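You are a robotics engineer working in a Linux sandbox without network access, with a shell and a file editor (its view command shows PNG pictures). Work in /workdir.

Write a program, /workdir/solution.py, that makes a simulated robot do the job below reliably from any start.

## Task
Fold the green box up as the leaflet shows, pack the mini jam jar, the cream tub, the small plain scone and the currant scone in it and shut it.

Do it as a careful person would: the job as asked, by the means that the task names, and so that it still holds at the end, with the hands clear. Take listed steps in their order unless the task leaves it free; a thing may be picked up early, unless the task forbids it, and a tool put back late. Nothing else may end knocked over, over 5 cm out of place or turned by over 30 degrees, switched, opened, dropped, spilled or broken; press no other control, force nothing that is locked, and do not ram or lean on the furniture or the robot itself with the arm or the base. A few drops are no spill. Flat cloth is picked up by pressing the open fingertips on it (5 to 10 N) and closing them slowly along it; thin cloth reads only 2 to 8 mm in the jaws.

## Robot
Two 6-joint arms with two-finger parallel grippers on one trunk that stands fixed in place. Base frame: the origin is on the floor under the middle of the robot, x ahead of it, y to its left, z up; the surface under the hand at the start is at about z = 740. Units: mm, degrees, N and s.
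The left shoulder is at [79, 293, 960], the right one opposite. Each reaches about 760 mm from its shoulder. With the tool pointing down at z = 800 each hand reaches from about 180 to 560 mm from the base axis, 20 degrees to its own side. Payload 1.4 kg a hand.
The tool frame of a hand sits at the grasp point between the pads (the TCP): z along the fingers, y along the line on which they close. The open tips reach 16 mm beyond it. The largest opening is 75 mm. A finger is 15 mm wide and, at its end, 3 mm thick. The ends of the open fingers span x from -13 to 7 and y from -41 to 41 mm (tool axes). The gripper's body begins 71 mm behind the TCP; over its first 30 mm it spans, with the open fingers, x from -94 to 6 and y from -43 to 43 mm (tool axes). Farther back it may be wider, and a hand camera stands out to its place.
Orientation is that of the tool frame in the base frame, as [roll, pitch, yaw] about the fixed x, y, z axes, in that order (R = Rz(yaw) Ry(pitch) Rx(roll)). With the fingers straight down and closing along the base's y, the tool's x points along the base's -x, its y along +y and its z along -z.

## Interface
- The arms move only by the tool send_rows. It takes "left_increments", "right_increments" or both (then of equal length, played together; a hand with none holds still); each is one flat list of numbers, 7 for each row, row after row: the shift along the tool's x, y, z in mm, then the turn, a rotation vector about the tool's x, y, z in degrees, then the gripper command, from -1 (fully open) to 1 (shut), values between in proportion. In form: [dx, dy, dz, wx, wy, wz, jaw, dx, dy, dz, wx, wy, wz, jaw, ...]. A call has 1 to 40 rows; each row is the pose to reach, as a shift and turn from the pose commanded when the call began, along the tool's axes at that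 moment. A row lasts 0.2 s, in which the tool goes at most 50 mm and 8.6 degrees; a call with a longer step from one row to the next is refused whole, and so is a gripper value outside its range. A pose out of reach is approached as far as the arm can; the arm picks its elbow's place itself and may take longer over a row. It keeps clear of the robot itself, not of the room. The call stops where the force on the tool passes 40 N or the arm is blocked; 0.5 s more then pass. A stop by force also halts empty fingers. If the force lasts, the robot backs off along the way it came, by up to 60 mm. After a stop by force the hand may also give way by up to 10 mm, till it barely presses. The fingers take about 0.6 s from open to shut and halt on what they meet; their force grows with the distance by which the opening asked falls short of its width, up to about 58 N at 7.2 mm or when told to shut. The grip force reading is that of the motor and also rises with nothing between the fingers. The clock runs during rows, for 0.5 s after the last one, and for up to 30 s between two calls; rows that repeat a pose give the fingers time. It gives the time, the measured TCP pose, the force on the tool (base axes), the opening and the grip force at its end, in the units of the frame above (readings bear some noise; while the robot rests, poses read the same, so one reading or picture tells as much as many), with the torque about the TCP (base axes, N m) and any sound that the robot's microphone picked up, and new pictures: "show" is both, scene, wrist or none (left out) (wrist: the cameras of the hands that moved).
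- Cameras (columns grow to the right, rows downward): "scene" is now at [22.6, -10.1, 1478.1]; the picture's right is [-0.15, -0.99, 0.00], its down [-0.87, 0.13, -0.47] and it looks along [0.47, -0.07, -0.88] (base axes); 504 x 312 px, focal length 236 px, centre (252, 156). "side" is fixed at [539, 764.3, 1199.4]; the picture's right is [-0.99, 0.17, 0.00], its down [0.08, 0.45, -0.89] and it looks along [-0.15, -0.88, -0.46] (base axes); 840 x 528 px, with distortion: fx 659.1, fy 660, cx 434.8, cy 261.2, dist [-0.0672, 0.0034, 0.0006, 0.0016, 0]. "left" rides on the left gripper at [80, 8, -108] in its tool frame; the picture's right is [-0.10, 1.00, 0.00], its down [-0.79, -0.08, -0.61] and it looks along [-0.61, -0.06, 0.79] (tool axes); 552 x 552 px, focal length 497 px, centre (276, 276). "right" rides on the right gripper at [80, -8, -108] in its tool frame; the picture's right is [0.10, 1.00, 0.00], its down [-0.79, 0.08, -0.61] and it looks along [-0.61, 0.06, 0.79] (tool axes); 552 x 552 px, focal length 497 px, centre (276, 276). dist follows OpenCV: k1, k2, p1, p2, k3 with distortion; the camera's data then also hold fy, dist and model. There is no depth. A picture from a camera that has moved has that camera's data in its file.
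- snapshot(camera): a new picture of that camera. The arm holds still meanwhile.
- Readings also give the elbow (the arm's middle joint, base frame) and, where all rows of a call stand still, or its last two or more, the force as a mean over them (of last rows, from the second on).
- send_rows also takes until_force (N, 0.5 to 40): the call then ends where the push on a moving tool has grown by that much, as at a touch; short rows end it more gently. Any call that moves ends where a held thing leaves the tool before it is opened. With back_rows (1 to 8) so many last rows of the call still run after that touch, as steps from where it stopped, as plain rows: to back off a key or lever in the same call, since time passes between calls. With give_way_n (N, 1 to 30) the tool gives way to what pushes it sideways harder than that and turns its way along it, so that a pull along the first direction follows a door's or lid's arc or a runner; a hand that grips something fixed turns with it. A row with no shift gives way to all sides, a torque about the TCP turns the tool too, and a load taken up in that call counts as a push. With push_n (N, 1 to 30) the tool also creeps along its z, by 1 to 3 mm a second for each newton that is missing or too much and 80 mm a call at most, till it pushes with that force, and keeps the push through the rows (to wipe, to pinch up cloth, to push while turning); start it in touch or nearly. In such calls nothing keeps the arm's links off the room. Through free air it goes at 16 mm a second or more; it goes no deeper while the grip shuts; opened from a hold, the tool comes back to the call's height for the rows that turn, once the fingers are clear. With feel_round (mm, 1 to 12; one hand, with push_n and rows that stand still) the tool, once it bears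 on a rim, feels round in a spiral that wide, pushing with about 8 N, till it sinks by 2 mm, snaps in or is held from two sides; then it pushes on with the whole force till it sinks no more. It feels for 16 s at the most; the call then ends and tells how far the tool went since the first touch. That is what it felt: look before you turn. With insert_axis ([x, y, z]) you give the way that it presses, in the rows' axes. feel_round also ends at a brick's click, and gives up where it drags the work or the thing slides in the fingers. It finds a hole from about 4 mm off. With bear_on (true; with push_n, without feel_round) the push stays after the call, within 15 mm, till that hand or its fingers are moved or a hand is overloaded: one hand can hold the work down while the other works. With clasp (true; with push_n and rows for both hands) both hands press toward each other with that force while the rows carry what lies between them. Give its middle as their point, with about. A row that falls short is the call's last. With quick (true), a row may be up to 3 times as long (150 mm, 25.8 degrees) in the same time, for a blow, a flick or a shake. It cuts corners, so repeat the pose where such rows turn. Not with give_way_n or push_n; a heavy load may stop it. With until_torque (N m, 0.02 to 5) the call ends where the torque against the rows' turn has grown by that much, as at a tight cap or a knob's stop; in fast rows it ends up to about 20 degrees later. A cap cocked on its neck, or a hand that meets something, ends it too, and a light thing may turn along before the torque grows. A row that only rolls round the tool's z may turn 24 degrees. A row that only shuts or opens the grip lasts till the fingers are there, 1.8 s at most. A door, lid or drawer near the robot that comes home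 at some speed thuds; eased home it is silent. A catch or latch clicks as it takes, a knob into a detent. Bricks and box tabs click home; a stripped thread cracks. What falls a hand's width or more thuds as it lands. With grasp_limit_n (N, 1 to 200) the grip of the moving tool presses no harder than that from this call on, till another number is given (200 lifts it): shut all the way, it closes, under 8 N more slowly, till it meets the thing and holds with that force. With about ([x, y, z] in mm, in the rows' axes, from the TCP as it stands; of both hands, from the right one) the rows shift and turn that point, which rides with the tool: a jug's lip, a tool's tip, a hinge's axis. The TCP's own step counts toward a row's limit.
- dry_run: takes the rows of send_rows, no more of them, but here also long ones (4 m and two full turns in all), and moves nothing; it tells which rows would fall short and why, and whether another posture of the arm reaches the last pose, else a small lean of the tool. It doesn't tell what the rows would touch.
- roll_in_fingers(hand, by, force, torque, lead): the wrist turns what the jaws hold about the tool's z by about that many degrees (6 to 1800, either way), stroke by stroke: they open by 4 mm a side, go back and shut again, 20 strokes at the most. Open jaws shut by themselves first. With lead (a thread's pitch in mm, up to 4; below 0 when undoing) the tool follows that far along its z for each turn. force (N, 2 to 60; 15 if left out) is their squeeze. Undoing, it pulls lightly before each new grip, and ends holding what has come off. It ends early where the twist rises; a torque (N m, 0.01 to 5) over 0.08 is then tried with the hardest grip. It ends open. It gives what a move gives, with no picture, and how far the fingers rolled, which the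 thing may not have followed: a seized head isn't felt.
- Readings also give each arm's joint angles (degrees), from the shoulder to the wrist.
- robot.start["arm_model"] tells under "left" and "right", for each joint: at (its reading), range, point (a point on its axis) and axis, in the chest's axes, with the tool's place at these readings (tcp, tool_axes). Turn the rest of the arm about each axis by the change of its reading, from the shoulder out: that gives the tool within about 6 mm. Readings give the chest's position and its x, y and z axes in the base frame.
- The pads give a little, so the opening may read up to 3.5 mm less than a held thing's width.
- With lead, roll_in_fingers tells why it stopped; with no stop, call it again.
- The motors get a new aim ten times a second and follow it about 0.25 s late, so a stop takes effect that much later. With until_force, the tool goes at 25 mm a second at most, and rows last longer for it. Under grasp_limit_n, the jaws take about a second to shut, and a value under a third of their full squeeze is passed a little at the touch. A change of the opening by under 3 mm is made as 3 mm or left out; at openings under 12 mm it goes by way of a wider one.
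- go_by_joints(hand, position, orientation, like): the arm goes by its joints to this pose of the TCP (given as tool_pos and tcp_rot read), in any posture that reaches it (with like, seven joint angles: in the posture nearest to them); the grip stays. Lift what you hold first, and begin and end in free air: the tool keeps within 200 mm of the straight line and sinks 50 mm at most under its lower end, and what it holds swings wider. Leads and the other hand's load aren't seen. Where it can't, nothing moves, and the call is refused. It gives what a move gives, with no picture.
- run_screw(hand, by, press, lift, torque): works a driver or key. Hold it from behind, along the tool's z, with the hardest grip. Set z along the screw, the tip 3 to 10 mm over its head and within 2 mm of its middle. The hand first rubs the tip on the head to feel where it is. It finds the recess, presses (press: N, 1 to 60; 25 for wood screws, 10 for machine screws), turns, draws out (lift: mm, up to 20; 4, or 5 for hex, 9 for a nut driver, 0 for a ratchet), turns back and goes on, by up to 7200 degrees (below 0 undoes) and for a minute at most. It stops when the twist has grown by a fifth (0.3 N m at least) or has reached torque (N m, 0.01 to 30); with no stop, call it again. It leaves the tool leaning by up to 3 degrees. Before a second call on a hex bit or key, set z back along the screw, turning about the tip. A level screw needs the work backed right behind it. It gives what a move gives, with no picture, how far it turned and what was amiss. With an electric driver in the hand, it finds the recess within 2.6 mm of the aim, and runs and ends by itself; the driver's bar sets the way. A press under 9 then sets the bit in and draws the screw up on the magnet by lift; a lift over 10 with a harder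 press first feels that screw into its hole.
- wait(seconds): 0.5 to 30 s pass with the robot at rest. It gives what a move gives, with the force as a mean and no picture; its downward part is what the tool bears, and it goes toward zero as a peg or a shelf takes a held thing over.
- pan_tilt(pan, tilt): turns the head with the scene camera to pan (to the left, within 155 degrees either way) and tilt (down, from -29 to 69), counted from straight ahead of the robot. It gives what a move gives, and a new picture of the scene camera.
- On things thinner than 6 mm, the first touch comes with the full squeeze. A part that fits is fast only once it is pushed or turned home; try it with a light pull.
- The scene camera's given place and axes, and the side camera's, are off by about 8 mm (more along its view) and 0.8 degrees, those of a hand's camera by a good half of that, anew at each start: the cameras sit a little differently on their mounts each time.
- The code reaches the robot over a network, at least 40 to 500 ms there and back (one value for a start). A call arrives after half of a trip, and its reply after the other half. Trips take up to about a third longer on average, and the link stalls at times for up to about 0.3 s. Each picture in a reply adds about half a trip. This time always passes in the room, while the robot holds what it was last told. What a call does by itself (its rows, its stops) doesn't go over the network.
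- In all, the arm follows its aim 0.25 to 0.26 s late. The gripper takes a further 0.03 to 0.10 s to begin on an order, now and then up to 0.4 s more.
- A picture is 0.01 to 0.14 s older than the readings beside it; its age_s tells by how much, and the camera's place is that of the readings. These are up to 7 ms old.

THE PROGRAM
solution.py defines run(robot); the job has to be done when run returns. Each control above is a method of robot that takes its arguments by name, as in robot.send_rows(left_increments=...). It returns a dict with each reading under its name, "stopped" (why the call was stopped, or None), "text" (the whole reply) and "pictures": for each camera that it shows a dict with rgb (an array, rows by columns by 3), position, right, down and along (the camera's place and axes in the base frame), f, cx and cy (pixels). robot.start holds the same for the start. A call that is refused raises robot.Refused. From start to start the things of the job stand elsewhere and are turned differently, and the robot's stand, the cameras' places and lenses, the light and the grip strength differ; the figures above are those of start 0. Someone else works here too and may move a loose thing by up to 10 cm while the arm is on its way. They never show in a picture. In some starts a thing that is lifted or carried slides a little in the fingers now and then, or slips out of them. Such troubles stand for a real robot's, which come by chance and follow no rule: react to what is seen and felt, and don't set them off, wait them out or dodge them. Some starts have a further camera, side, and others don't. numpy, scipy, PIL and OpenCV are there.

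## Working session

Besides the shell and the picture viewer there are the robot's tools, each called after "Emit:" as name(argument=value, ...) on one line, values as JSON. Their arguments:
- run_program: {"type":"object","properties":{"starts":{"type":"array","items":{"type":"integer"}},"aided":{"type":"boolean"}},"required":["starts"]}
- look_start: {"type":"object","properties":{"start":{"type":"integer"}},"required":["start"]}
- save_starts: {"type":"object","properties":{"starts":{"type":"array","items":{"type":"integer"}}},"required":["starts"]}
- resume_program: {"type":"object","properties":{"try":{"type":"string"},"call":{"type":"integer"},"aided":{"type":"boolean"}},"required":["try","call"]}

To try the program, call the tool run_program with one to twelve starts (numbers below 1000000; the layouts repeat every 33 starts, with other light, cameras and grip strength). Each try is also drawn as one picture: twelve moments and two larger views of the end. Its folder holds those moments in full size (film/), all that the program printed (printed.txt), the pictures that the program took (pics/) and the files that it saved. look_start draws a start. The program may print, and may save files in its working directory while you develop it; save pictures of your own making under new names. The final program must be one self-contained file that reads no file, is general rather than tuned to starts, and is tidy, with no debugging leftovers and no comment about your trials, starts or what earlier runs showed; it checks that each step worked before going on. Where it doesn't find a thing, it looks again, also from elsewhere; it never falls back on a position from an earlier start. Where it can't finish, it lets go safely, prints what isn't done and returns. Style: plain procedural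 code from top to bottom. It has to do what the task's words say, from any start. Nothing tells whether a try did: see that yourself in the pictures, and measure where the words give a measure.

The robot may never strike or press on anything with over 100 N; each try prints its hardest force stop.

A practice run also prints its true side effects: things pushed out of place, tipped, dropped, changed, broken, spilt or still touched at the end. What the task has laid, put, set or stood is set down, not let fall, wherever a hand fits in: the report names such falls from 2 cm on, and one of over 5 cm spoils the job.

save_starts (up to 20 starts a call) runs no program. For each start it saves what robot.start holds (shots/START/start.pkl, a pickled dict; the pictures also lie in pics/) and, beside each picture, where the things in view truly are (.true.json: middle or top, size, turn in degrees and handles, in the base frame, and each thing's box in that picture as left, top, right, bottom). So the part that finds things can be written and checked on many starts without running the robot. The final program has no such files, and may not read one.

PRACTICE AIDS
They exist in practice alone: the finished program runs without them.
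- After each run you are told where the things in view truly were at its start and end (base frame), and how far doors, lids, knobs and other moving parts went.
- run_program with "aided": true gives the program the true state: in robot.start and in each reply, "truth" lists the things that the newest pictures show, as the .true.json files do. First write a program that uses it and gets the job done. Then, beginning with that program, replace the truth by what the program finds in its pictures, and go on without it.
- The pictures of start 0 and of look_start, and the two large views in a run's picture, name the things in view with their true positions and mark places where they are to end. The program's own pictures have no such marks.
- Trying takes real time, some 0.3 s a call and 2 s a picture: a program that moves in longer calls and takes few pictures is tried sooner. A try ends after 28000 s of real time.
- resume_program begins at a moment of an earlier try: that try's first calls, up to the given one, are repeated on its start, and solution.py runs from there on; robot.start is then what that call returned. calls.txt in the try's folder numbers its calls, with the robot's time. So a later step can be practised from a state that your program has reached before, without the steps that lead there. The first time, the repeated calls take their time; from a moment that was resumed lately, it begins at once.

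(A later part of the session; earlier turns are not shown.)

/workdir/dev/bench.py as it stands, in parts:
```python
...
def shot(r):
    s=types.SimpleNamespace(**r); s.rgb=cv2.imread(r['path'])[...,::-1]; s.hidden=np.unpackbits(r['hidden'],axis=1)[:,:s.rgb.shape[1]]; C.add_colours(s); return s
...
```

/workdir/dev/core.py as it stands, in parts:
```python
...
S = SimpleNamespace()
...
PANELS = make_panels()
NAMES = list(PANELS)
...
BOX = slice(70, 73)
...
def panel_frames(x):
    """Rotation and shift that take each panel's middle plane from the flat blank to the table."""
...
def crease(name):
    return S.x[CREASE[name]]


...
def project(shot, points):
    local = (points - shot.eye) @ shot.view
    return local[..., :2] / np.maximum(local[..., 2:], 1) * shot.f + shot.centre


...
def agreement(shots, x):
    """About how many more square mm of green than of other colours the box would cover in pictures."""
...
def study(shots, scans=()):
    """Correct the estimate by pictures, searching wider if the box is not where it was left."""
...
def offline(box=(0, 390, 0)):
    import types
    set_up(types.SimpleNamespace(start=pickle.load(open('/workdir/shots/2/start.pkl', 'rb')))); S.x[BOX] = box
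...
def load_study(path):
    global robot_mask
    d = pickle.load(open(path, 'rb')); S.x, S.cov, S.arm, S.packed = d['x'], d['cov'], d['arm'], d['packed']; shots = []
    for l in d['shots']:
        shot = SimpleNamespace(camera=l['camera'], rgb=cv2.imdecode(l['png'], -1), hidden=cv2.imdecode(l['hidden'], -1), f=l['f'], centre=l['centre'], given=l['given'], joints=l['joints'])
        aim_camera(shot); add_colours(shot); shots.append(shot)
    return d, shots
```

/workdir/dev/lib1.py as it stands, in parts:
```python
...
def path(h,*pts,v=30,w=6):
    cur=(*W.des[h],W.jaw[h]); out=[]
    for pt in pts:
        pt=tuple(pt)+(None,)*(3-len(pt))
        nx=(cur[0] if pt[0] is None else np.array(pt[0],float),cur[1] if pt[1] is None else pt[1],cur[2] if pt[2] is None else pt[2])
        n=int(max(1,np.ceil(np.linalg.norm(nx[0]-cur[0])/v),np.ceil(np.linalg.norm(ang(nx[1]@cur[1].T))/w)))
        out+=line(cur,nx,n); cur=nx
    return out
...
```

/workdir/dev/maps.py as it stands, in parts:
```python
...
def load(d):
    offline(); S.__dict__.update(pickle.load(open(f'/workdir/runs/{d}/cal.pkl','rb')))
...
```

View /workdir/view/a.png

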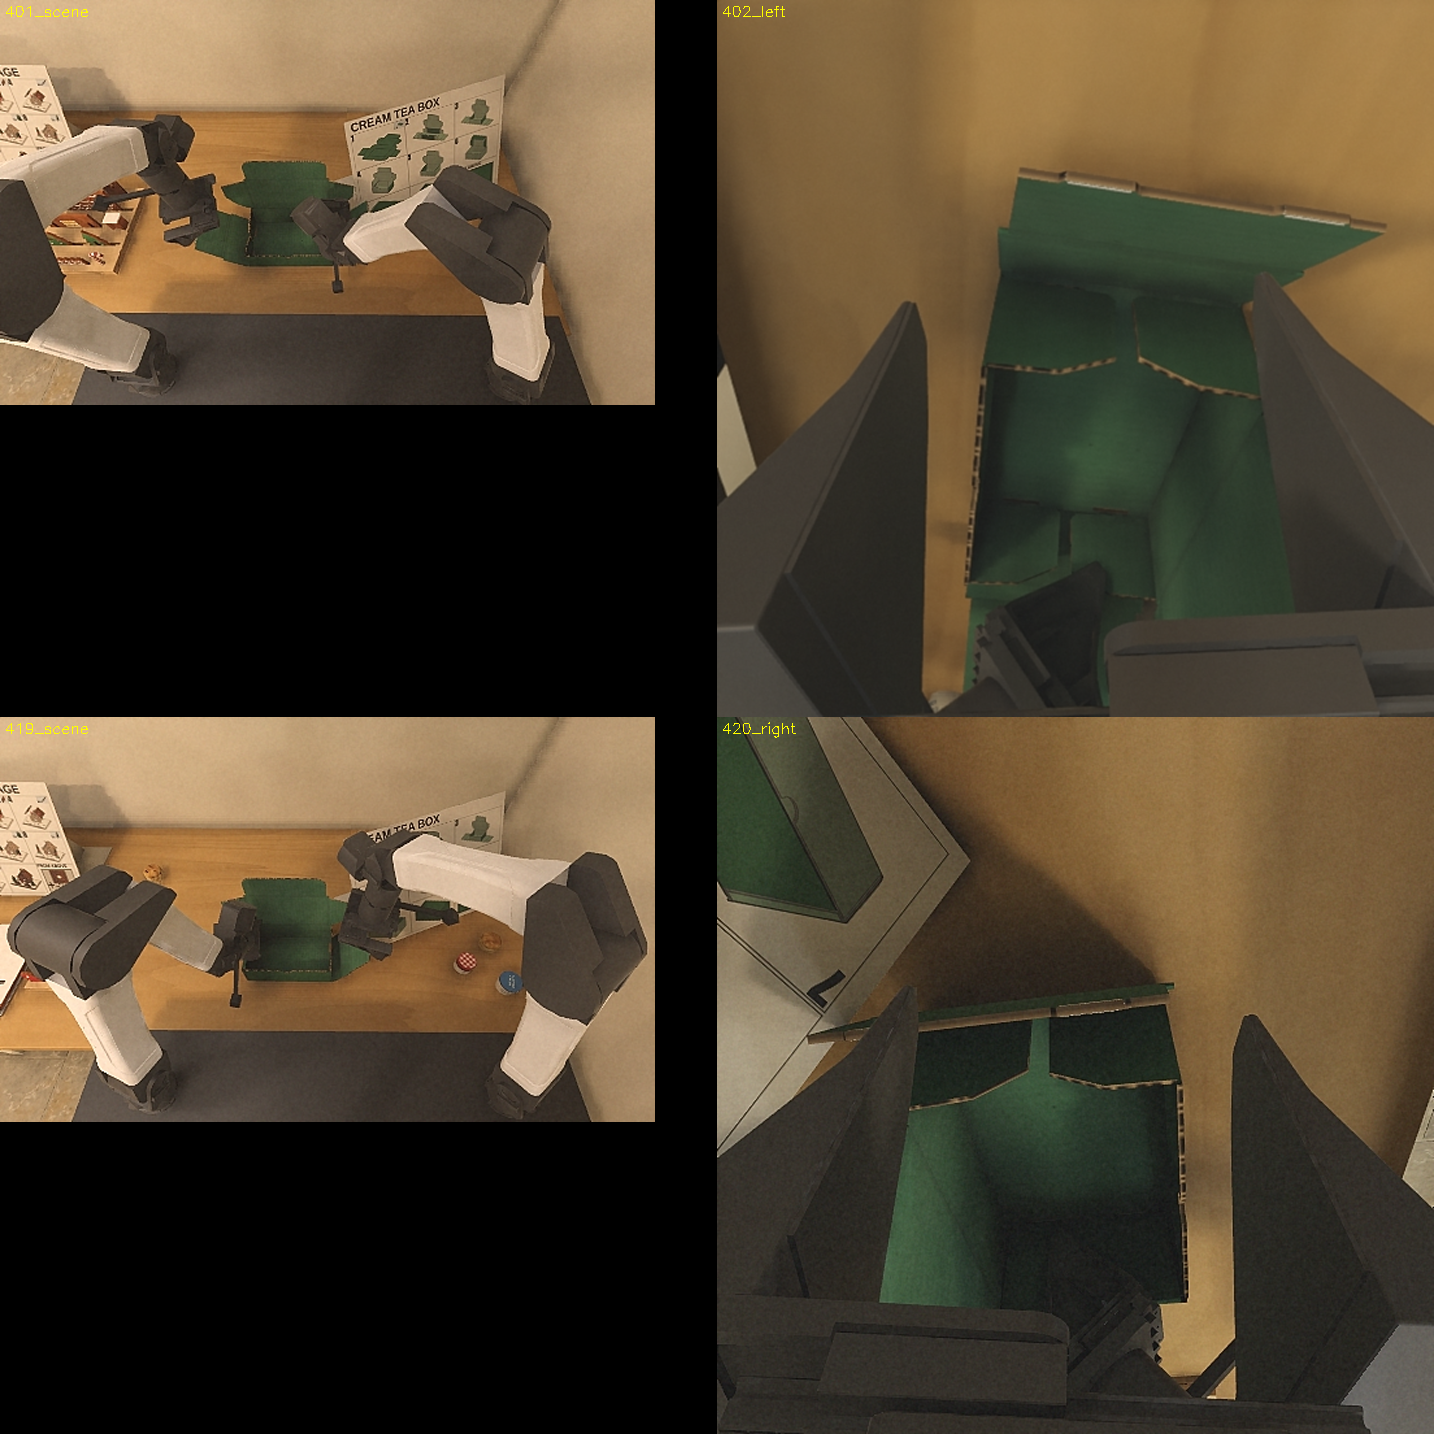

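```bash
cd /workdir && cat dev/core.py | head -80; ls dev; grep -n "def note_study" -A25 src/*.py dev/*.py | head -60
```

```text
"""Fold the flat mailer box, pack the four cream-tea things in it and shut it.

Lengths are in mm and angles in degrees. The work is done in the table frame: x to the robot's
right, y ahead of it, z up from the table top. The box frame has its origin in the middle of the
box's floor, x toward its right side wall and y toward its lid.
"""
import re
from types import SimpleNamespace

import cv2
import numpy as np
from scipy import ndimage
from scipy.optimize import lsq_linear
from scipy.spatial.transform import Rotation

HANDS = ("left", "right")
SIDE = {"left": -1, "right": 1}
OTHER = {"left": "right", "right": "left"}
TABLE_AXES = np.array([[0.0, -1, 0], [1, 0, 0], [0, 0, 1]])
TABLE_ORIGIN = np.array([0.0, 0, 740])
X, Y, Z = np.eye(3)

S = SimpleNamespace()


class Failed(Exception):
    """A step could not be done."""


def turn(vector):
    """Rotation matrix of a rotation vector."""
    return cv2.Rodrigues(np.radians(np.array(vector, float)))[0]


def turn_vector(matrix):
    return Rotation.from_matrix(matrix).as_rotvec(degrees=True)


def turned(point, angle):
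    """A point of the plane, turned about the origin."""
    return np.asarray(point, float) @ turn(Z * angle)[:2, :2].T


def sin(angle):
    return np.sin(np.radians(angle))


def cos(angle):
    return np.cos(np.radians(angle))


def wrap(angle):
    return (angle + 180) % 360 - 180


# ---------------------------------------------------------------- the blank

CARD = 3.0
WALL_Y, WALL_HIGH, LID_Y, TUCK_Y = 61.5, 65.8, 127.3, 247.5
EAR_X, SIDE_X, TOP_X, INNER_X, EDGE_X, WING_X = 99.6, 103.3, 169.3, 176.0, 237.9, 91.3


def mirrored(outline, x=-1, y=1):
    return [(x * a, y * b) for a, b in reversed(outline)]


def whole(half, x=-1, y=1):
    return half + mirrored(half, x, y)


def make_panels():
    """Name -> parent, a point and the axis of its crease, and its outline on the flat blank."""
    ear = [(EAR_X, 64.2), (151, 64.2), (155.4, 68), (155.4, 110), (128, 123.3), (EAR_X, 125)]
    wing = [(WING_X, 129.5), (105, 133), (117, 140.3), (132, 156), (147.4, 181), (147.4, 221),
            (WING_X, 240)]
    tuck = [(87, TUCK_Y), (87, 288), (84, 297.5), (77, 304.5), (67, 307.8)]
    front = [(0, -117), (7, -119), (10.5, -127), (EAR_X, -127), (EAR_X, -WALL_Y)]
    panels = {
        "floor": (None, (0, WALL_Y), -X, whole([(SIDE_X, -WALL_Y), (SIDE_X, WALL_Y)])),
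        "front": ("floor", (0, -WALL_Y), -X, front + mirrored(front[1:])),
__pycache__
bench.py
body.py
core.py
data.py
devtools.py
fake.py
half.txt
kin.py
layouts.pkl
leaf.pkl
lib0.py
lib1.py
lights.py
looks.pkl
maps.pkl
maps.py
mk_layouts.py
mk_leaf.py
mk_looks.py
mk_maps.py
overlay.py
sim.py
t_find.py
t_seat.py
t_second.py
t_second2.py
t_sites.py
t_tips.py
vis0.py
world.py
dev/core.py:2370:def note_study(shots, scans):
dev/core.py-2371-    if LOG is None: return
dev/core.py-2372-    os.makedirs('study', exist_ok=True)
dev/core.py-2373-    light = [dict(camera=s.camera, png=cv2.imencode('.png', s.rgb)[1], hidden=cv2.imencode('.png', s.hidden)[1], f=s.f, centre=s.centre, given=s.given, joints=s.joints) for s in shots]
dev/core.py-2374-    pickle.dump(dict(x=S.x, cov=S.cov, arm=S.arm, shots=light, scans=scans, truth=truth_now(), where=where(), packed=S.packed), open(f'study/{S.calls:03d}.pkl', 'wb'))
dev/core.py-2375-def load_study(path):
dev/core.py-2376-    global robot_mask
dev/core.py-2377-    d = pickle.load(open(path, 'rb')); S.x, S.cov, S.arm, S.packed = d['x'], d['cov'], d['arm'], d['packed']; shots = []
dev/core.py-2378-    for l in d['shots']:
dev/core.py-2379-        shot = SimpleNamespace(camera=l['camera'], rgb=cv2.imdecode(l['png'], -1), hidden=cv2.imdecode(l['hidden'], -1), f=l['f'], centre=l['centre'], given=l['given'], joints=l['joints'])
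dev/core.py-2380-        aim_camera(shot); add_colours(shot); shots.append(shot)
dev/core.py-2381-    return d, shots
--
dev/devtools.py:140:def note_study(shots, scans):
dev/devtools.py-141-    if LOG is None: return
dev/devtools.py-142-    os.makedirs('study', exist_ok=True)
dev/devtools.py-143-    light = [dict(camera=s.camera, png=cv2.imencode('.png', s.rgb)[1], hidden=cv2.imencode('.png', s.hidden)[1], f=s.f, centre=s.centre, given=s.given, joints=s.joints) for s in shots]
dev/devtools.py-144-    pickle.dump(dict(x=S.x, cov=S.cov, arm=S.arm, shots=light, scans=scans, truth=truth_now(), where=where(), packed=S.packed), open(f'study/{S.calls:03d}.pkl', 'wb'))
dev/devtools.py-145-def load_study(path):
dev/devtools.py-146-    global robot_mask
dev/devtools.py-147-    d = pickle.load(open(path, 'rb')); S.x, S.cov, S.arm, S.packed = d['x'], d['cov'], d['arm'], d['packed']; shots = []
dev/devtools.py-148-    for l in d['shots']:
dev/devtools.py-149-        shot = SimpleNamespace(camera=l['camera'], rgb=cv2.imdecode(l['png'], -1), hidden=cv2.imdecode(l['hidden'], -1), f=l['f'], centre=l['centre'], given=l['given'], joints=l['joints'])
dev/devtools.py-150-        aim_camera(shot); add_colours(shot); shots.append(shot)
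dev/devtools.py-151-    return d, shots
```

```bash
cd /workdir && cat dev/devtools.py
```

```text
# development hooks, appended to the build
import pickle, os
np.set_printoptions(suppress=True, linewidth=220, precision=1)
LOG = open('log.txt', 'a') if 'runs' in os.getcwd() else None
TRUTH = {}
SHOW = [False]
PEEK = [False]
def log(*a): print(f'#{getattr(S, "calls", 0)}', *a, file=LOG, flush=True)
def note_truth(r):
    extra = [k for k in r if not k.startswith(('left', 'right', 'chest', 'head')) and k not in ('clock', 'stopped', 'text', 'pictures', 'truth', 'taken', 'arm_model', 'stops so far')]
    if extra: log('EXTRA', {k: r[k] for k in extra})
    for l in r.get('text', '').split('\n'):
        if any(w in l for w in ('sound', 'click', 'thud', 'heard', 'microphone')): log('TEXT', l[:200])
    if r.get('truth') and r.get('pictures'):
        TRUTH.clear(); TRUTH.update({t['name']: t for t in r['truth']})
def short(n): return ''.join(w[0] if w in ('left', 'right') else w[:2].capitalize() for w in n.replace(' wall', '').replace('lid wing', 'wing').replace(' flap', '').split())
def truth(tag=''):
    b = TRUTH.get('green box')
    log(tag, 'TRUTH', ' '.join(f"{short(n[10:])}={t['now']:.0f}" for n, t in sorted(TRUTH.items()) if 'now' in t and abs(t['now']) > 0.7), b and (-b['centre'][1], b['centre'][0], b['centre'][2], b['yaw'] + 90, b['tilt']))
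def estimate(tag=''):
    log(tag, 'EST', ' '.join(f"{short(n)}={crease(n):.0f}" for n in sorted(CREASE) if abs(crease(n)) > 0.7), S.x[BOX])
def state(h, tag=''):
    log(tag, h[0], 'tip', to_box(tip(h)), 'err', tip(h) - here(h)[:3], 'F', TABLE_AXES @ S.reply[h + '_force'], 'gap', S.reply[h + '_finger_gap'], S.reply.get('sound', ''))
def show_fit(shot, pixels, met, change, prior):
    if not SHOW[0]: return
    log('fit', shot.camera, f'{met.sum()}/{len(met)}', change[:9])
    im = shot.rgb[..., ::-1].copy(); im[shot.hidden > 0] //= 2
    for p, m in zip(pixels, met): cv2.circle(im, (int(p[0]), int(p[1])), 1, (0, 255, 255) if m else (0, 0, 255), -1)
    os.makedirs('fit', exist_ok=True); cv2.imwrite(f'fit/{S.calls:03d}_{shot.camera}.jpg', im)
def save(name):
    pickle.dump({k: v for k, v in S.__dict__.items() if k not in ('robot', 'reply')}, open(name + '.pkl', 'wb')); log('SAVED', name)
def restore(robot, path):
    S.packed, S.held = [], None
    S.__dict__.update(pickle.load(open(path, 'rb'))); S.robot, S.reply = robot, robot.start
    if len(S.x) < SIZE: S.x = np.insert(S.x, 73, 0); S.cov = np.insert(np.insert(S.cov, 73, 0, 0), 73, 0, 1)
    for a in S.arm.values(): a.goal = np.r_[a.goal, np.zeros(12 - len(a.goal))]
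def fold_state(**angles):
    x = S.x.copy()
    for k, v in angles.items():
        for n in CREASE:
            if n == k.replace('_', ' ') or n.endswith(' ' + k.replace('_', ' ')) and k not in ('front', 'back'): x[CREASE[n]] = v
    return x
_G = np.array([(a, b, 0) for a in np.arange(-240, 241, 5.) for b in np.arange(-127, 310, 5.)]); _K = panel_at(_G); _G, _K = np.r_[_G[_K >= 0], EDGE_POINT], np.r_[_K[_K >= 0], EDGE_PANEL]
def panel_cloud(x):
    R, t = panel_frames(x); return np.einsum('nij,nj->ni', R[_K], _G) + t[_K]
def spheres_at(h, p):
    j, m = joints_for(h, p); return body_spheres(h, j, p[6]), m
def clear_panels(sp, x, skip=(), ignore=0, at=None):
    P = panel_cloud(x); k = np.array([not any(NAMES[i] == s for s in skip) for i in range(len(NAMES))])[_K]
    if ignore: sp = sp[np.linalg.norm(sp[:, :3] - at, axis=1) > ignore]
    d = np.linalg.norm(sp[:, None, :3] - P[k][None], axis=2) - sp[:, 3:] - 1.5; i = np.unravel_index(d.argmin(), d.shape)
    return round(d[i]), NAMES[_K[k][i[1]]]
def clear_arms(a, b): return round((np.linalg.norm(a[:, None, :3] - b[None, :, :3], axis=2) - a[:, None, 3] - b[None, :, 3]).min())
def offline(box=(0, 390, 0)):
    import types
    set_up(types.SimpleNamespace(start=pickle.load(open('/workdir/shots/2/start.pkl', 'rb')))); S.x[BOX] = box
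def peek(tag='', cam='side'):
    seen = {}
    for c in cam.split('+'): call('snapshot', camera=c); seen.update(TRUTH)
    TRUTH.update(seen); truth(tag)

def note_move(plans):
    if LOG is None: return
    with open('moves.txt', 'a') as f:
        for h in plans:
            a = S.arm[h]; c = solve_joints(h, *a.command, a.joints)[0]
            print(SIDE[h], *np.r_[a.goal, a.joints, c, read_joints(h), a.way, S.reply[h + '_force']].round(3), file=f)
from scipy.spatial import ConvexHull
def _hull(v): return ConvexHull(np.array(v, float)).equations
def _box(x, y, z): return _hull([(a, b, c) for a in x for b in y for c in z])
_FINGER = {'tip': _hull([(x, y, z) for z, xs, t in ((16, (-4, 7.5), 2.5), (-8, (-26, 7.5), 6.5)) for x in xs for y in (0, t)]),
           'finger': _hull([(x, y, z) for z, xs, t in ((-8, (-26, 7.5), 6.5), (-29, (-45, 7.5), 15)) for x in xs for y in (0, t)]),
           'root': _hull([(x, y, z) for z, xs, t in ((-29, (-45, 7.5), 15), (-50, (-93, 7.5), 23), (-66, (-93, 7.5), 23)) for x in xs for y in (0, t)])}
_BODY = {'plate': _box((-94, 7), (-43, 43), (-80, -66)), 'motor': _box((-70, -12), (-29, 29), (-200, -80)), 'strut': _box((-12, 75), (-12, 12), (-120, -104)), 'camera': _box((70, 104), (-24, 24), (-127, -88))}
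def grip_clear(p, x, skip=(), parts=None):
    "least distances of the gripper's parts to panels and table: list of (distance, part, panel)"
    place, axes = tool_pose(p); keep = ~np.isin(_K, [NAMES.index(s) for s in skip]); L = (panel_cloud(x)[keep] - place) @ axes; K = _K[keep]; out = []
    F = np.c_[L[:, 0], abs(L[:, 1]) - p[6] / 2, L[:, 2]]
    for group, Q in ((_FINGER, F), (_BODY, L)):
        for name, eq in group.items():
            d = (Q @ eq[:, :3].T + eq[:, 3]).max(1) - 1.5
            for k in np.unique(K[d < 30]): out.append((round(d[K == k].min()), name, short(NAMES[k])))
    for name, v in (('root', [(-93, s * (p[6] / 2 + 23), -50) for s in (-1, 1)]), ('plate', [(a, b, -66) for a in (-94, 7) for b in (-43, 43)]), ('camera', [(a, b, c) for a in (70, 104) for b in (-24, 24) for c in (-127, -88)])):
        out.append((round((place + np.array(v) @ axes.T)[:, 2].min()), name, 'table'))
    return sorted(out)
def platform_clear(sp):
    sp = sp[:-7]; d = np.c_[np.maximum(sp[:, 1] - np.where(sp[:, 2] > 60, 160, 140), 0), np.maximum(sp[:, 2] - 125, 0)]
    return round((np.linalg.norm(d, axis=1) - sp[:, 3]).min())
def report(h, p, x, tag='', other=None, under=6):
    sp, m = spheres_at(h, p); seen = {}
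    for d, part, panel in grip_clear(p, x):
        if d < under: seen.setdefault((part, panel), d)
    print(tag, f'j{m:.0f} pl{platform_clear(sp)}', '' if other is None else f'arm{clear_arms(sp, other)}', ' '.join(f'{a}/{b}:{d}' for (a, b), d in seen.items()))

def cheat(h=None, off=(0, 0)):
    "set the estimate from the truth"
    peek('cheat', 'side+scene'); b = TRUTH['green box']; rock = b['tilt']
    S.x[BOX] = (-b['centre'][1] + off[0], b['centre'][0] - 61.5 * (1 - cos(rock)) + off[1], b['yaw'] + 90); S.x[CREASE['floor']] = rock
    for n, t in TRUTH.items():
        k = n[10:].replace(' wall top', ' top').replace(' wall', '').replace('lid wing', 'wing').replace(' flap', '').replace('lid tuck', 'tuck')
        if 'now' in t and k in CREASE: S.x[CREASE[k]] = t['now']
        elif 'now' in t: log('UNKNOWN', n)

def true_name(n): return n[10:].replace(' wall top', ' top').replace(' wall', '').replace('lid wing', 'wing').replace(' flap', '').replace('lid tuck', 'tuck')
def compare(tag=''):
    "estimate against the truth of the newest picture"
    b = TRUTH.get('green box'); out = []; T = {true_name(n): t['now'] for n, t in TRUTH.items() if 'now' in t and n.startswith('green box')}
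    if b: T['floor'] = b['tilt']; out.append(f"d{S.x[BOX] - (-b['centre'][1], b['centre'][0] - 61.5 * (1 - cos(b['tilt'])), b['yaw'] + 90)}")
    out += [f"{short(n)}={crease(n):.0f}" + (f"/{T[n]:.0f}" if n in T and abs(T[n] - crease(n)) > 1.5 else '' if n in T else '?') for n in NAMES if abs(crease(n)) > 1.5 or abs(T.get(n, 0)) > 1.5]
    log('CMP', tag, S.x[BOX], *out)
_KEPT = {}
def keep_truth(merge=False):
    if merge: TRUTH.update({k: v for k, v in _KEPT.items() if k not in TRUTH})
    _KEPT.clear(); _KEPT.update(TRUTH)
def peek(tag='', cam='scene'):
    if 'truth' not in S.robot.start or not PEEK[0]: return
    seen = {}
    for c in cam.split('+'): call('snapshot', camera=c); seen.update(TRUTH)
    TRUTH.update(seen); truth(tag)

def note_room(h, p):
    sp = spheres_at(h, p)[0]; a = platform_clear(sp); b = clear_arms(sp, spheres_at(OTHER[h], S.arm[OTHER[h]].goal)[0])
    if a < 12 or b < 10: log('TIGHT', h, 'platform', a, 'arms', b, p[:7])

def note_failure():
    import traceback
    log('FAILED', traceback.format_exc().splitlines()[-1], [f'{f.name}:{f.lineno}' for f in traceback.extract_tb(__import__('sys').exc_info()[2])]); save('failed')
_BEND = {}
def note_bend(h, p, miss):
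    b = np.linalg.norm(miss[3:6]) / 0.3
    if b > 3 and b > _BEND.get(S.calls, 0) + 4: _BEND[S.calls] = b; log('BEND', h, round(b), p[:6])
def where():
    import traceback
    return '/'.join([f.name for f in traceback.extract_stack() if f.name not in ('where', 'move', 'move_both', 'note_study', 'study', 'inspect', 'glance')][-2:])

def truth_now():
    b = TRUTH.get('green box'); T = {true_name(n): t['now'] for n, t in TRUTH.items() if 'now' in t and n.startswith('green box')}
    if b: T['floor'] = b['tilt']; T['BOX'] = (-b['centre'][1], b['centre'][0] - 61.5 * (1 - cos(b['tilt'])), b['yaw'] + 90)
    return T
def note_study(shots, scans):
    if LOG is None: return
    os.makedirs('study', exist_ok=True)
    light = [dict(camera=s.camera, png=cv2.imencode('.png', s.rgb)[1], hidden=cv2.imencode('.png', s.hidden)[1], f=s.f, centre=s.centre, given=s.given, joints=s.joints) for s in shots]
    pickle.dump(dict(x=S.x, cov=S.cov, arm=S.arm, shots=light, scans=scans, truth=truth_now(), where=where(), packed=S.packed), open(f'study/{S.calls:03d}.pkl', 'wb'))
def load_study(path):
    global robot_mask
    d = pickle.load(open(path, 'rb')); S.x, S.cov, S.arm, S.packed = d['x'], d['cov'], d['arm'], d['packed']; shots = []
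    for l in d['shots']:
        shot = SimpleNamespace(camera=l['camera'], rgb=cv2.imdecode(l['png'], -1), hidden=cv2.imdecode(l['hidden'], -1), f=l['f'], centre=l['centre'], given=l['given'], joints=l['joints'])
        aim_camera(shot); add_colours(shot); shots.append(shot)
    return d, shots
```

```bash
cd /workdir && cat > /tmp/t1.py <<'EOF'
import sys; sys.path.insert(0,'/workdir/dev')
import core; from core import *
offline()
d, shots = load_study('runs/101_start425/study/386.pkl')
print(S.x[BOX], {n: round(crease(n)) for n in NAMES})
print(np.sqrt(np.diag(S.cov))[BOX.start:].round(1))
for s in shots:
    print(s.camera, agreement([s], S.x))
    for k in range(3):
        out=[]
        for v in np.linspace(-15,15,7)/(1 if k<2 else 3):
            x=S.x.copy(); x[BOX.start+k]+=v; out.append(int(agreement([s],x)))
        print(k,out)
ims=[]
for s in shots:
    im=np.clip(s.rgb*1.5,0,255).astype(np.uint8).copy()
    g=(s.green>0.13)
    im2=im.copy(); im2[g]=(0,255,0); im2[s.hidden>0]//=3
    fr=panel_frames(S.x)
    for k,name in enumerate(NAMES):
        c=np.array(PANELS[name][3])@fr[0][k][:,:2].T+fr[1][k]
        for i in (im,im2): cv2.polylines(i,[np.int32(project(s,c))],True,(255,0,255),1)
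    row=np.hstack([im,im2]); ims.append(cv2.copyMakeBorder(row,0,0,0,1104-row.shape[1],0))
cv2.imwrite('view/a.png',np.vstack(ims)[...,::-1])
EOF
rm -f view/a.png; python3 /tmp/t1.py
```

```text
[-94.2 372.9   0.9] {'floor': 0, 'front': 88, 'back': 90, 'lid': 0, 'tuck': 0, 'left outer': 90, 'left top': 90, 'left inner': 90, 'left front ear': 90, 'left back ear': 90, 'left wing': 0, 'right outer': 42, 'right top': 0, 'right inner': 0, 'right front ear': 94, 'right back ear': 89, 'right wing': 0}
[1.9 1.9 0.3 0.1 0.2 0.3 0.  0.  1.  1.  1.  1.  1.  0.  0.2 0.  0.  0.7 0.3 0. ]
scene 8172.567969467978
0 [8986, 9176, 8803, 8172, 7757, 7445, 7056]
1 [4202, 6741, 7571, 8172, 8825, 9337, 8472]
2 [6619, 7452, 7103, 8172, 8634, 8836, 9061]
right -1376.4413787997105
0 [4163, 2286, 444, -1376, -3264, -5118, -6754]
1 [-5202, -4121, -2778, -1376, -279, 58, 729]
2 [-2350, -2134, -1789, -1376, -1072, -1064, -1196]
```

View /workdir/view/a.png

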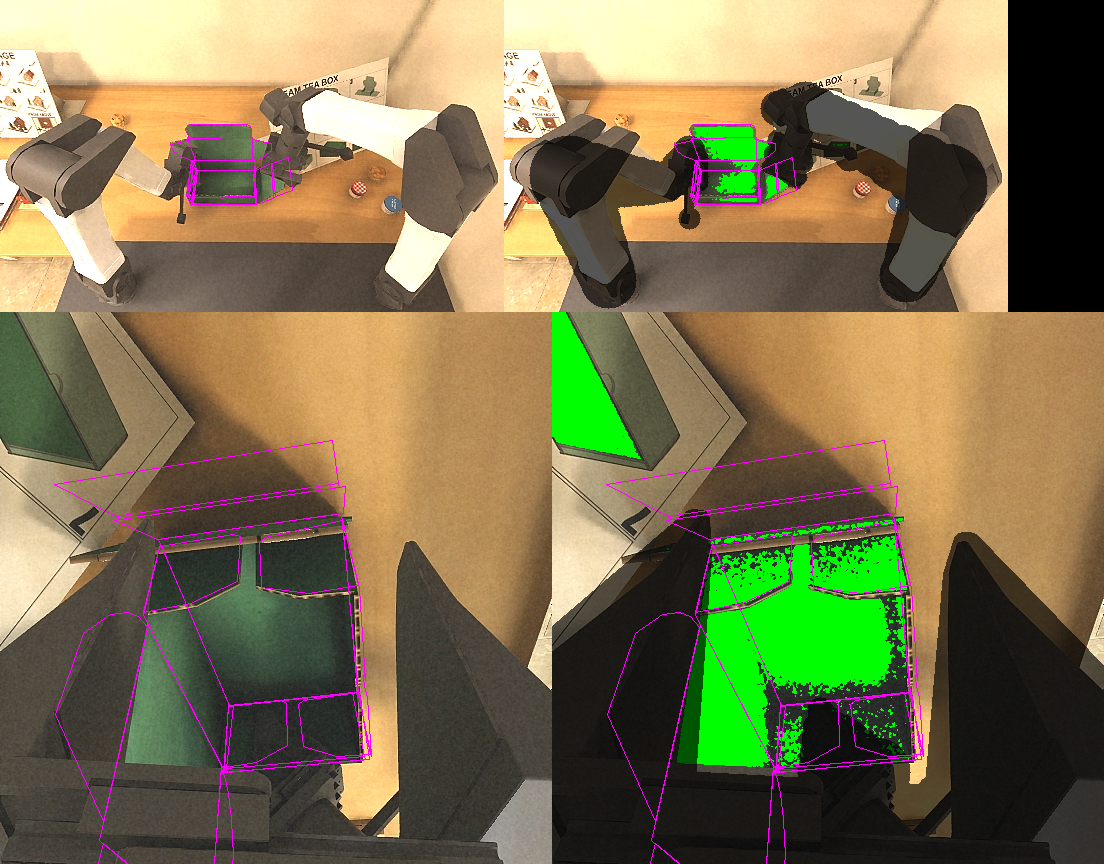

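```bash
cd /workdir && for r in runs/0[89]* runs/10*; do n=$(ls $r/study 2>/dev/null | wc -l); [ $n -gt 0 ] && echo -n "$(basename $r):$n "; done; echo; cat dev/t_second2.py | head -50; cat tools/events.py; python3 tools/events.py 101
```

```text
096_start377:30 096_start378:30 096_start379:31 096_start380:29 096_start387:29 096_start388:29 096_start389:29 096_start390:31 096_start391:30 096_start393:30 096_start394:31 096_start395:30 099_start396:32 099_start400:31 099_start408:31 099_start413:32 099_start417:31 100_start339:30 100_start353:30 100_start378:31 100_start425:22 100_start77:31 100_start999:32 101_start417:31 101_start425:21 101_start430:31 101_start440:30 101_start450:31 101_start458:32 
import os; os.environ['OMP_NUM_THREADS']=os.environ['OPENBLAS_NUM_THREADS']='1'
import sys; sys.path.insert(0,'/workdir/dev')
from bench import *
def one(r):
    s=shot(r); P=C.square(r['place'],130,1.5); fit,cl=C.thing_scores(s,r['kind'],P)
    way=r['place']-s.eye[:2]; el=np.degrees(np.arctan2(s.eye[2]-35,np.linalg.norm(way))); way/=np.linalg.norm(way); acr=np.array([-way[1],way[0]])
    def f(o):
        d=np.linalg.norm(P-r['place']-o,axis=2); return float(fit[d<5].max()/max(fit[d<30].max(),0.5))
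    return r['kind'],el,[f(0*way)]+[f(k*way) for k in (-40,-25,-15,15,25,40)]+[max(f(k*acr),f(-k*acr)) for k in (10,15,22,30)],r['path'][14:],r['got'] is None
if __name__=='__main__':
    import multiprocessing as M
    with M.Pool(2) as Pl: H=Pl.map(one,[r for r in R if r.get('second')])
    H=[h for h in H if h[2][0]>0.15]
    print('cols: @0 | along -40 -25 -15 15 25 40 | across 10 15 22 30')
    for kind in KINDS:
        for lo,hi in ((38,91),(0,38)):
            h=[x for x in H if x[0]==kind and lo<x[1]<=hi]; a=np.array([x[2] for x in h])
            print(kind,lo,len(h)); 
            for q in (0,50,90,100): print('   ',q,np.percentile(a,q,axis=0).round(2))
            print('   worst',[(round(x[2][0],2),round(x[1]),x[3]) for x in sorted(h,key=lambda x:x[2][0])[:5]])
import sys,glob,re,numpy as np
for pat in sys.argv[1:]:
  for f in sorted(glob.glob(f'/workdir/runs/{pat}_*/log.txt')):
    out=[]
    for l in open(f):
        n=l.split()[0] if l.split() else ''
        if ' aligned ' in l:
            v=np.array(re.search(r'\[([^\]]*)\]',l)[1].split(),float)
            if np.hypot(*v[:2])>22 or abs(v[2])>7: out.append(f'{n} box{v.round().tolist()}')
        if ' close ' in l:
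            m=re.search(r'close (.*?) \[(?:array\(\[([^\]]*)\]\))?',l)
            if not m[2]: out.append(f'{n} gone {m[1]}')
            elif np.linalg.norm(np.array(m[2].split(','),float))>14: out.append(f'{n} off {m[1]} {m[2]}')
        if ' STOP ' in l: out.append(f'{n} STOP {l.split()[2]} '+('slip' if 'left the tool' in l else 'force' if '40 N' in l else 'blocked' if 'blocked' in l else 'short'))
        if 'FAILED' in l: out.append(l.strip()[:120])
        if ' filled ' in l and float(l.split()[-1])<.8: out.append(l.strip()[:18])
    print(f.split('/')[-2],'; '.join(out))
101_start417 
101_start425 #386 box[-26.0, 15.0, -6.0]; #386 box[-33.0, 15.0, -6.0]; #386 box[-30.0, 12.0, -6.0]; #386 FAILED <run_path>.Failed: the box is not to be made out ['run:2219', 'fold_box:1937', 'lock_sides:1923', 'inspect:1
101_start430 
101_start440 
101_start450 #182 STOP fold_front_wall/sweep force
101_start458 #121 STOP bring_blank/drag blocked; #122 STOP bring_blank/drag blocked
```

```bash
cd /workdir && cat > dev/t_study.py <<'EOF'
import os; os.environ['OMP_NUM_THREADS']=os.environ['OPENBLAS_NUM_THREADS']='1'
import sys; sys.path.insert(0,'/workdir/dev')
import core as C; from core import *
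import glob,time
cv2.setNumThreads(1)
offline(); C.log=lambda *a:None; C.compare=lambda *a:None
FITS=[]
C.show_fit=lambda shot,pixels,met,change,prior: FITS.append((shot.camera,int(met.sum()),len(met)))
ALIGNED=[]
_align=C.align
def al(*a):
    _align(*a); ALIGNED.append(S.x[BOX].copy())
C.align=al
def one(path):
    d,shots=load_study(path); FITS.clear(); ALIGNED.clear(); x0=S.x.copy(); t=time.time()
    try: C.study(shots,d['scans']); ok=True
    except Failed: ok=False
    return dict(path=path,ok=ok,x=S.x[BOX.start:].copy(),x0=x0[BOX.start:],fits=list(FITS),aligned=list(ALIGNED),truth=d['truth'],where=d['where'],t=time.time()-t)
if __name__=='__main__':
    import multiprocessing as M
    paths=sorted(p for pat in sys.argv[2:] for p in glob.glob(f'/workdir/runs/{pat}*/study/*.pkl'))
    with M.Pool(2) as P: H=P.map(one,paths,chunksize=4)
    pickle.dump(H,open(f'/workdir/dev/study_{sys.argv[1]}.pkl','wb'))
    print(len(H),'failed',[h['path'][14:] for h in H if not h['ok']],'time',np.mean([h['t'] for h in H]))
EOF
time python3 dev/t_study.py base 099 100 101
```

```text
509 failed ['101_start425/study/386.pkl'] time 0.2598722098150047
real	1m12.278s
user	2m20.401s
sys	0m1.256s
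```

```bash
cd /workdir && cat > dev/r_study.py <<'EOF'
import pickle,sys,numpy as np,collections
sys.path.insert(0,'/workdir/dev')
from core import NAMES
np.set_printoptions(suppress=True,precision=1,linewidth=200)
for tag in sys.argv[1:]:
    H=pickle.load(open(f'/workdir/dev/study_{tag}.pkl','rb')); print('==',tag,len(H),'failed',sum(not h['ok'] for h in H))
    by=collections.defaultdict(list)
    for h in H: by[h['where']].append(h)
    for w,hs in by.items():
        sc=[f[1]/max(f[2],1) for h in hs for f in h['fits'][-2:] if f[0]=='scene']; hd=[f[1]/max(f[2],1) for h in hs for f in h['fits'][-2:] if f[0]!='scene'] or [np.nan]
        al=np.array([np.hypot(*(h['aligned'][-1]-h['x'][:3])[:2]) for h in hs])
        er=[abs(h['x'][3+k]-h['truth'][n]) for h in hs for k,n in enumerate(NAMES) if n in h['truth']] or [np.nan]
        print(f"{w[-44:]:44s} n={len(hs):3d} tries={max(len(h['aligned']) for h in hs)} scene {np.min(sc):.2f} {np.median(sc):.2f} rej {sum(s<.55 for s in sc)} hand {np.min(hd):.2f} {np.median(hd):.2f} rej {sum(s<.55 for s in hd)} align-err {np.median(al):.1f} {al.max():.1f} crease-err max {np.max(er):.0f}")
EOF
python3 dev/r_study.py base
```

```text
== base 509 failed 1
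fold_box/fold_first_ear                      n= 39 tries=1 scene 0.94 0.97 rej 0 hand 0.79 0.93 rej 0 align-err 3.0 7.1 crease-err max 1
fold_first_ear/fold_back_ear                 n= 18 tries=1 scene 0.94 0.97 rej 0 hand 0.79 0.91 rej 0 align-err 3.8 6.2 crease-err max 2
fold_box/start_back_wall                     n= 17 tries=1 scene 0.80 0.85 rej 0 hand 0.73 0.83 rej 0 align-err 1.6 3.5 crease-err max 2
fold_box/fold_front_wall                     n= 34 tries=1 scene 0.84 0.92 rej 0 hand 0.77 0.89 rej 0 align-err 1.9 8.0 crease-err max 13
hold_front/carry_box                         n= 34 tries=1 scene 0.59 0.92 rej 0 hand 0.74 0.90 rej 0 align-err 3.8 8.1 crease-err max 12
fold_left/fold_front_ear                     n= 17 tries=1 scene 0.72 0.94 rej 0 hand 0.87 0.93 rej 0 align-err 2.8 6.2 crease-err max 12
<genexpr>/fold_back_ear                      n= 17 tries=1 scene 0.70 0.94 rej 0 hand 0.86 0.95 rej 0 align-err 3.6 9.4 crease-err max 11
fold_box/fold_left                           n= 76 tries=1 scene 0.68 0.94 rej 0 hand 0.50 0.92 rej 1 align-err 4.3 9.7 crease-err max 10
fold_left/raise_side                         n= 17 tries=1 scene 0.40 0.96 rej 1 hand 0.75 0.85 rej 0 align-err 5.2 8.8 crease-err max 8
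fold_right/fold_front_ear                    n= 17 tries=1 scene 0.59 0.94 rej 0 hand 0.72 0.83 rej 0 align-err 4.2 8.0 crease-err max 12
fold_right/raise_side                        n= 17 tries=1 scene 0.78 0.96 rej 0 hand 0.66 0.75 rej 0 align-err 5.3 8.1 crease-err max 4
fold_box/lock_sides                          n= 42 tries=3 scene 0.41 0.96 rej 1 hand 0.17 0.64 rej 8 align-err 3.1 7.9 crease-err max 9
run/pack                                     n= 15 tries=1 scene 0.87 0.92 rej 0 hand nan nan rej 0 align-err 3.7 7.4 crease-err max 9
pack/filled                                  n= 61 tries=1 scene 0.87 0.92 rej 0 hand nan nan rej 0 align-err 4.1 6.6 crease-err max 9
fold_wings/fold_wing                         n= 30 tries=1 scene 0.84 0.91 rej 0 hand 0.46 0.53 rej 18 align-err 4.6 8.6 crease-err max 9
shut/fold_wings                              n= 15 tries=1 scene 0.79 0.87 rej 0 hand 0.38 0.53 rej 10 align-err 6.1 9.5 crease-err max 9
close_lid/crush_tuck                         n= 15 tries=1 scene 0.79 0.87 rej 0 hand 0.32 0.41 rej 14 align-err 6.1 12.2 crease-err max 9
close_lid/lid_is_shut                        n= 15 tries=1 scene 0.90 0.94 rej 0 hand 0.67 0.80 rej 0 align-err 4.9 7.1 crease-err max 9
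fold_left/carry_box                          n=  7 tries=1 scene 0.70 0.93 rej 0 hand 0.84 0.89 rej 0 align-err 5.7 9.3 crease-err max 8
fold_box/stand_back_wall                     n=  6 tries=1 scene 0.59 0.94 rej 0 hand 0.75 0.84 rej 0 align-err 2.9 4.6 crease-err max 12
```

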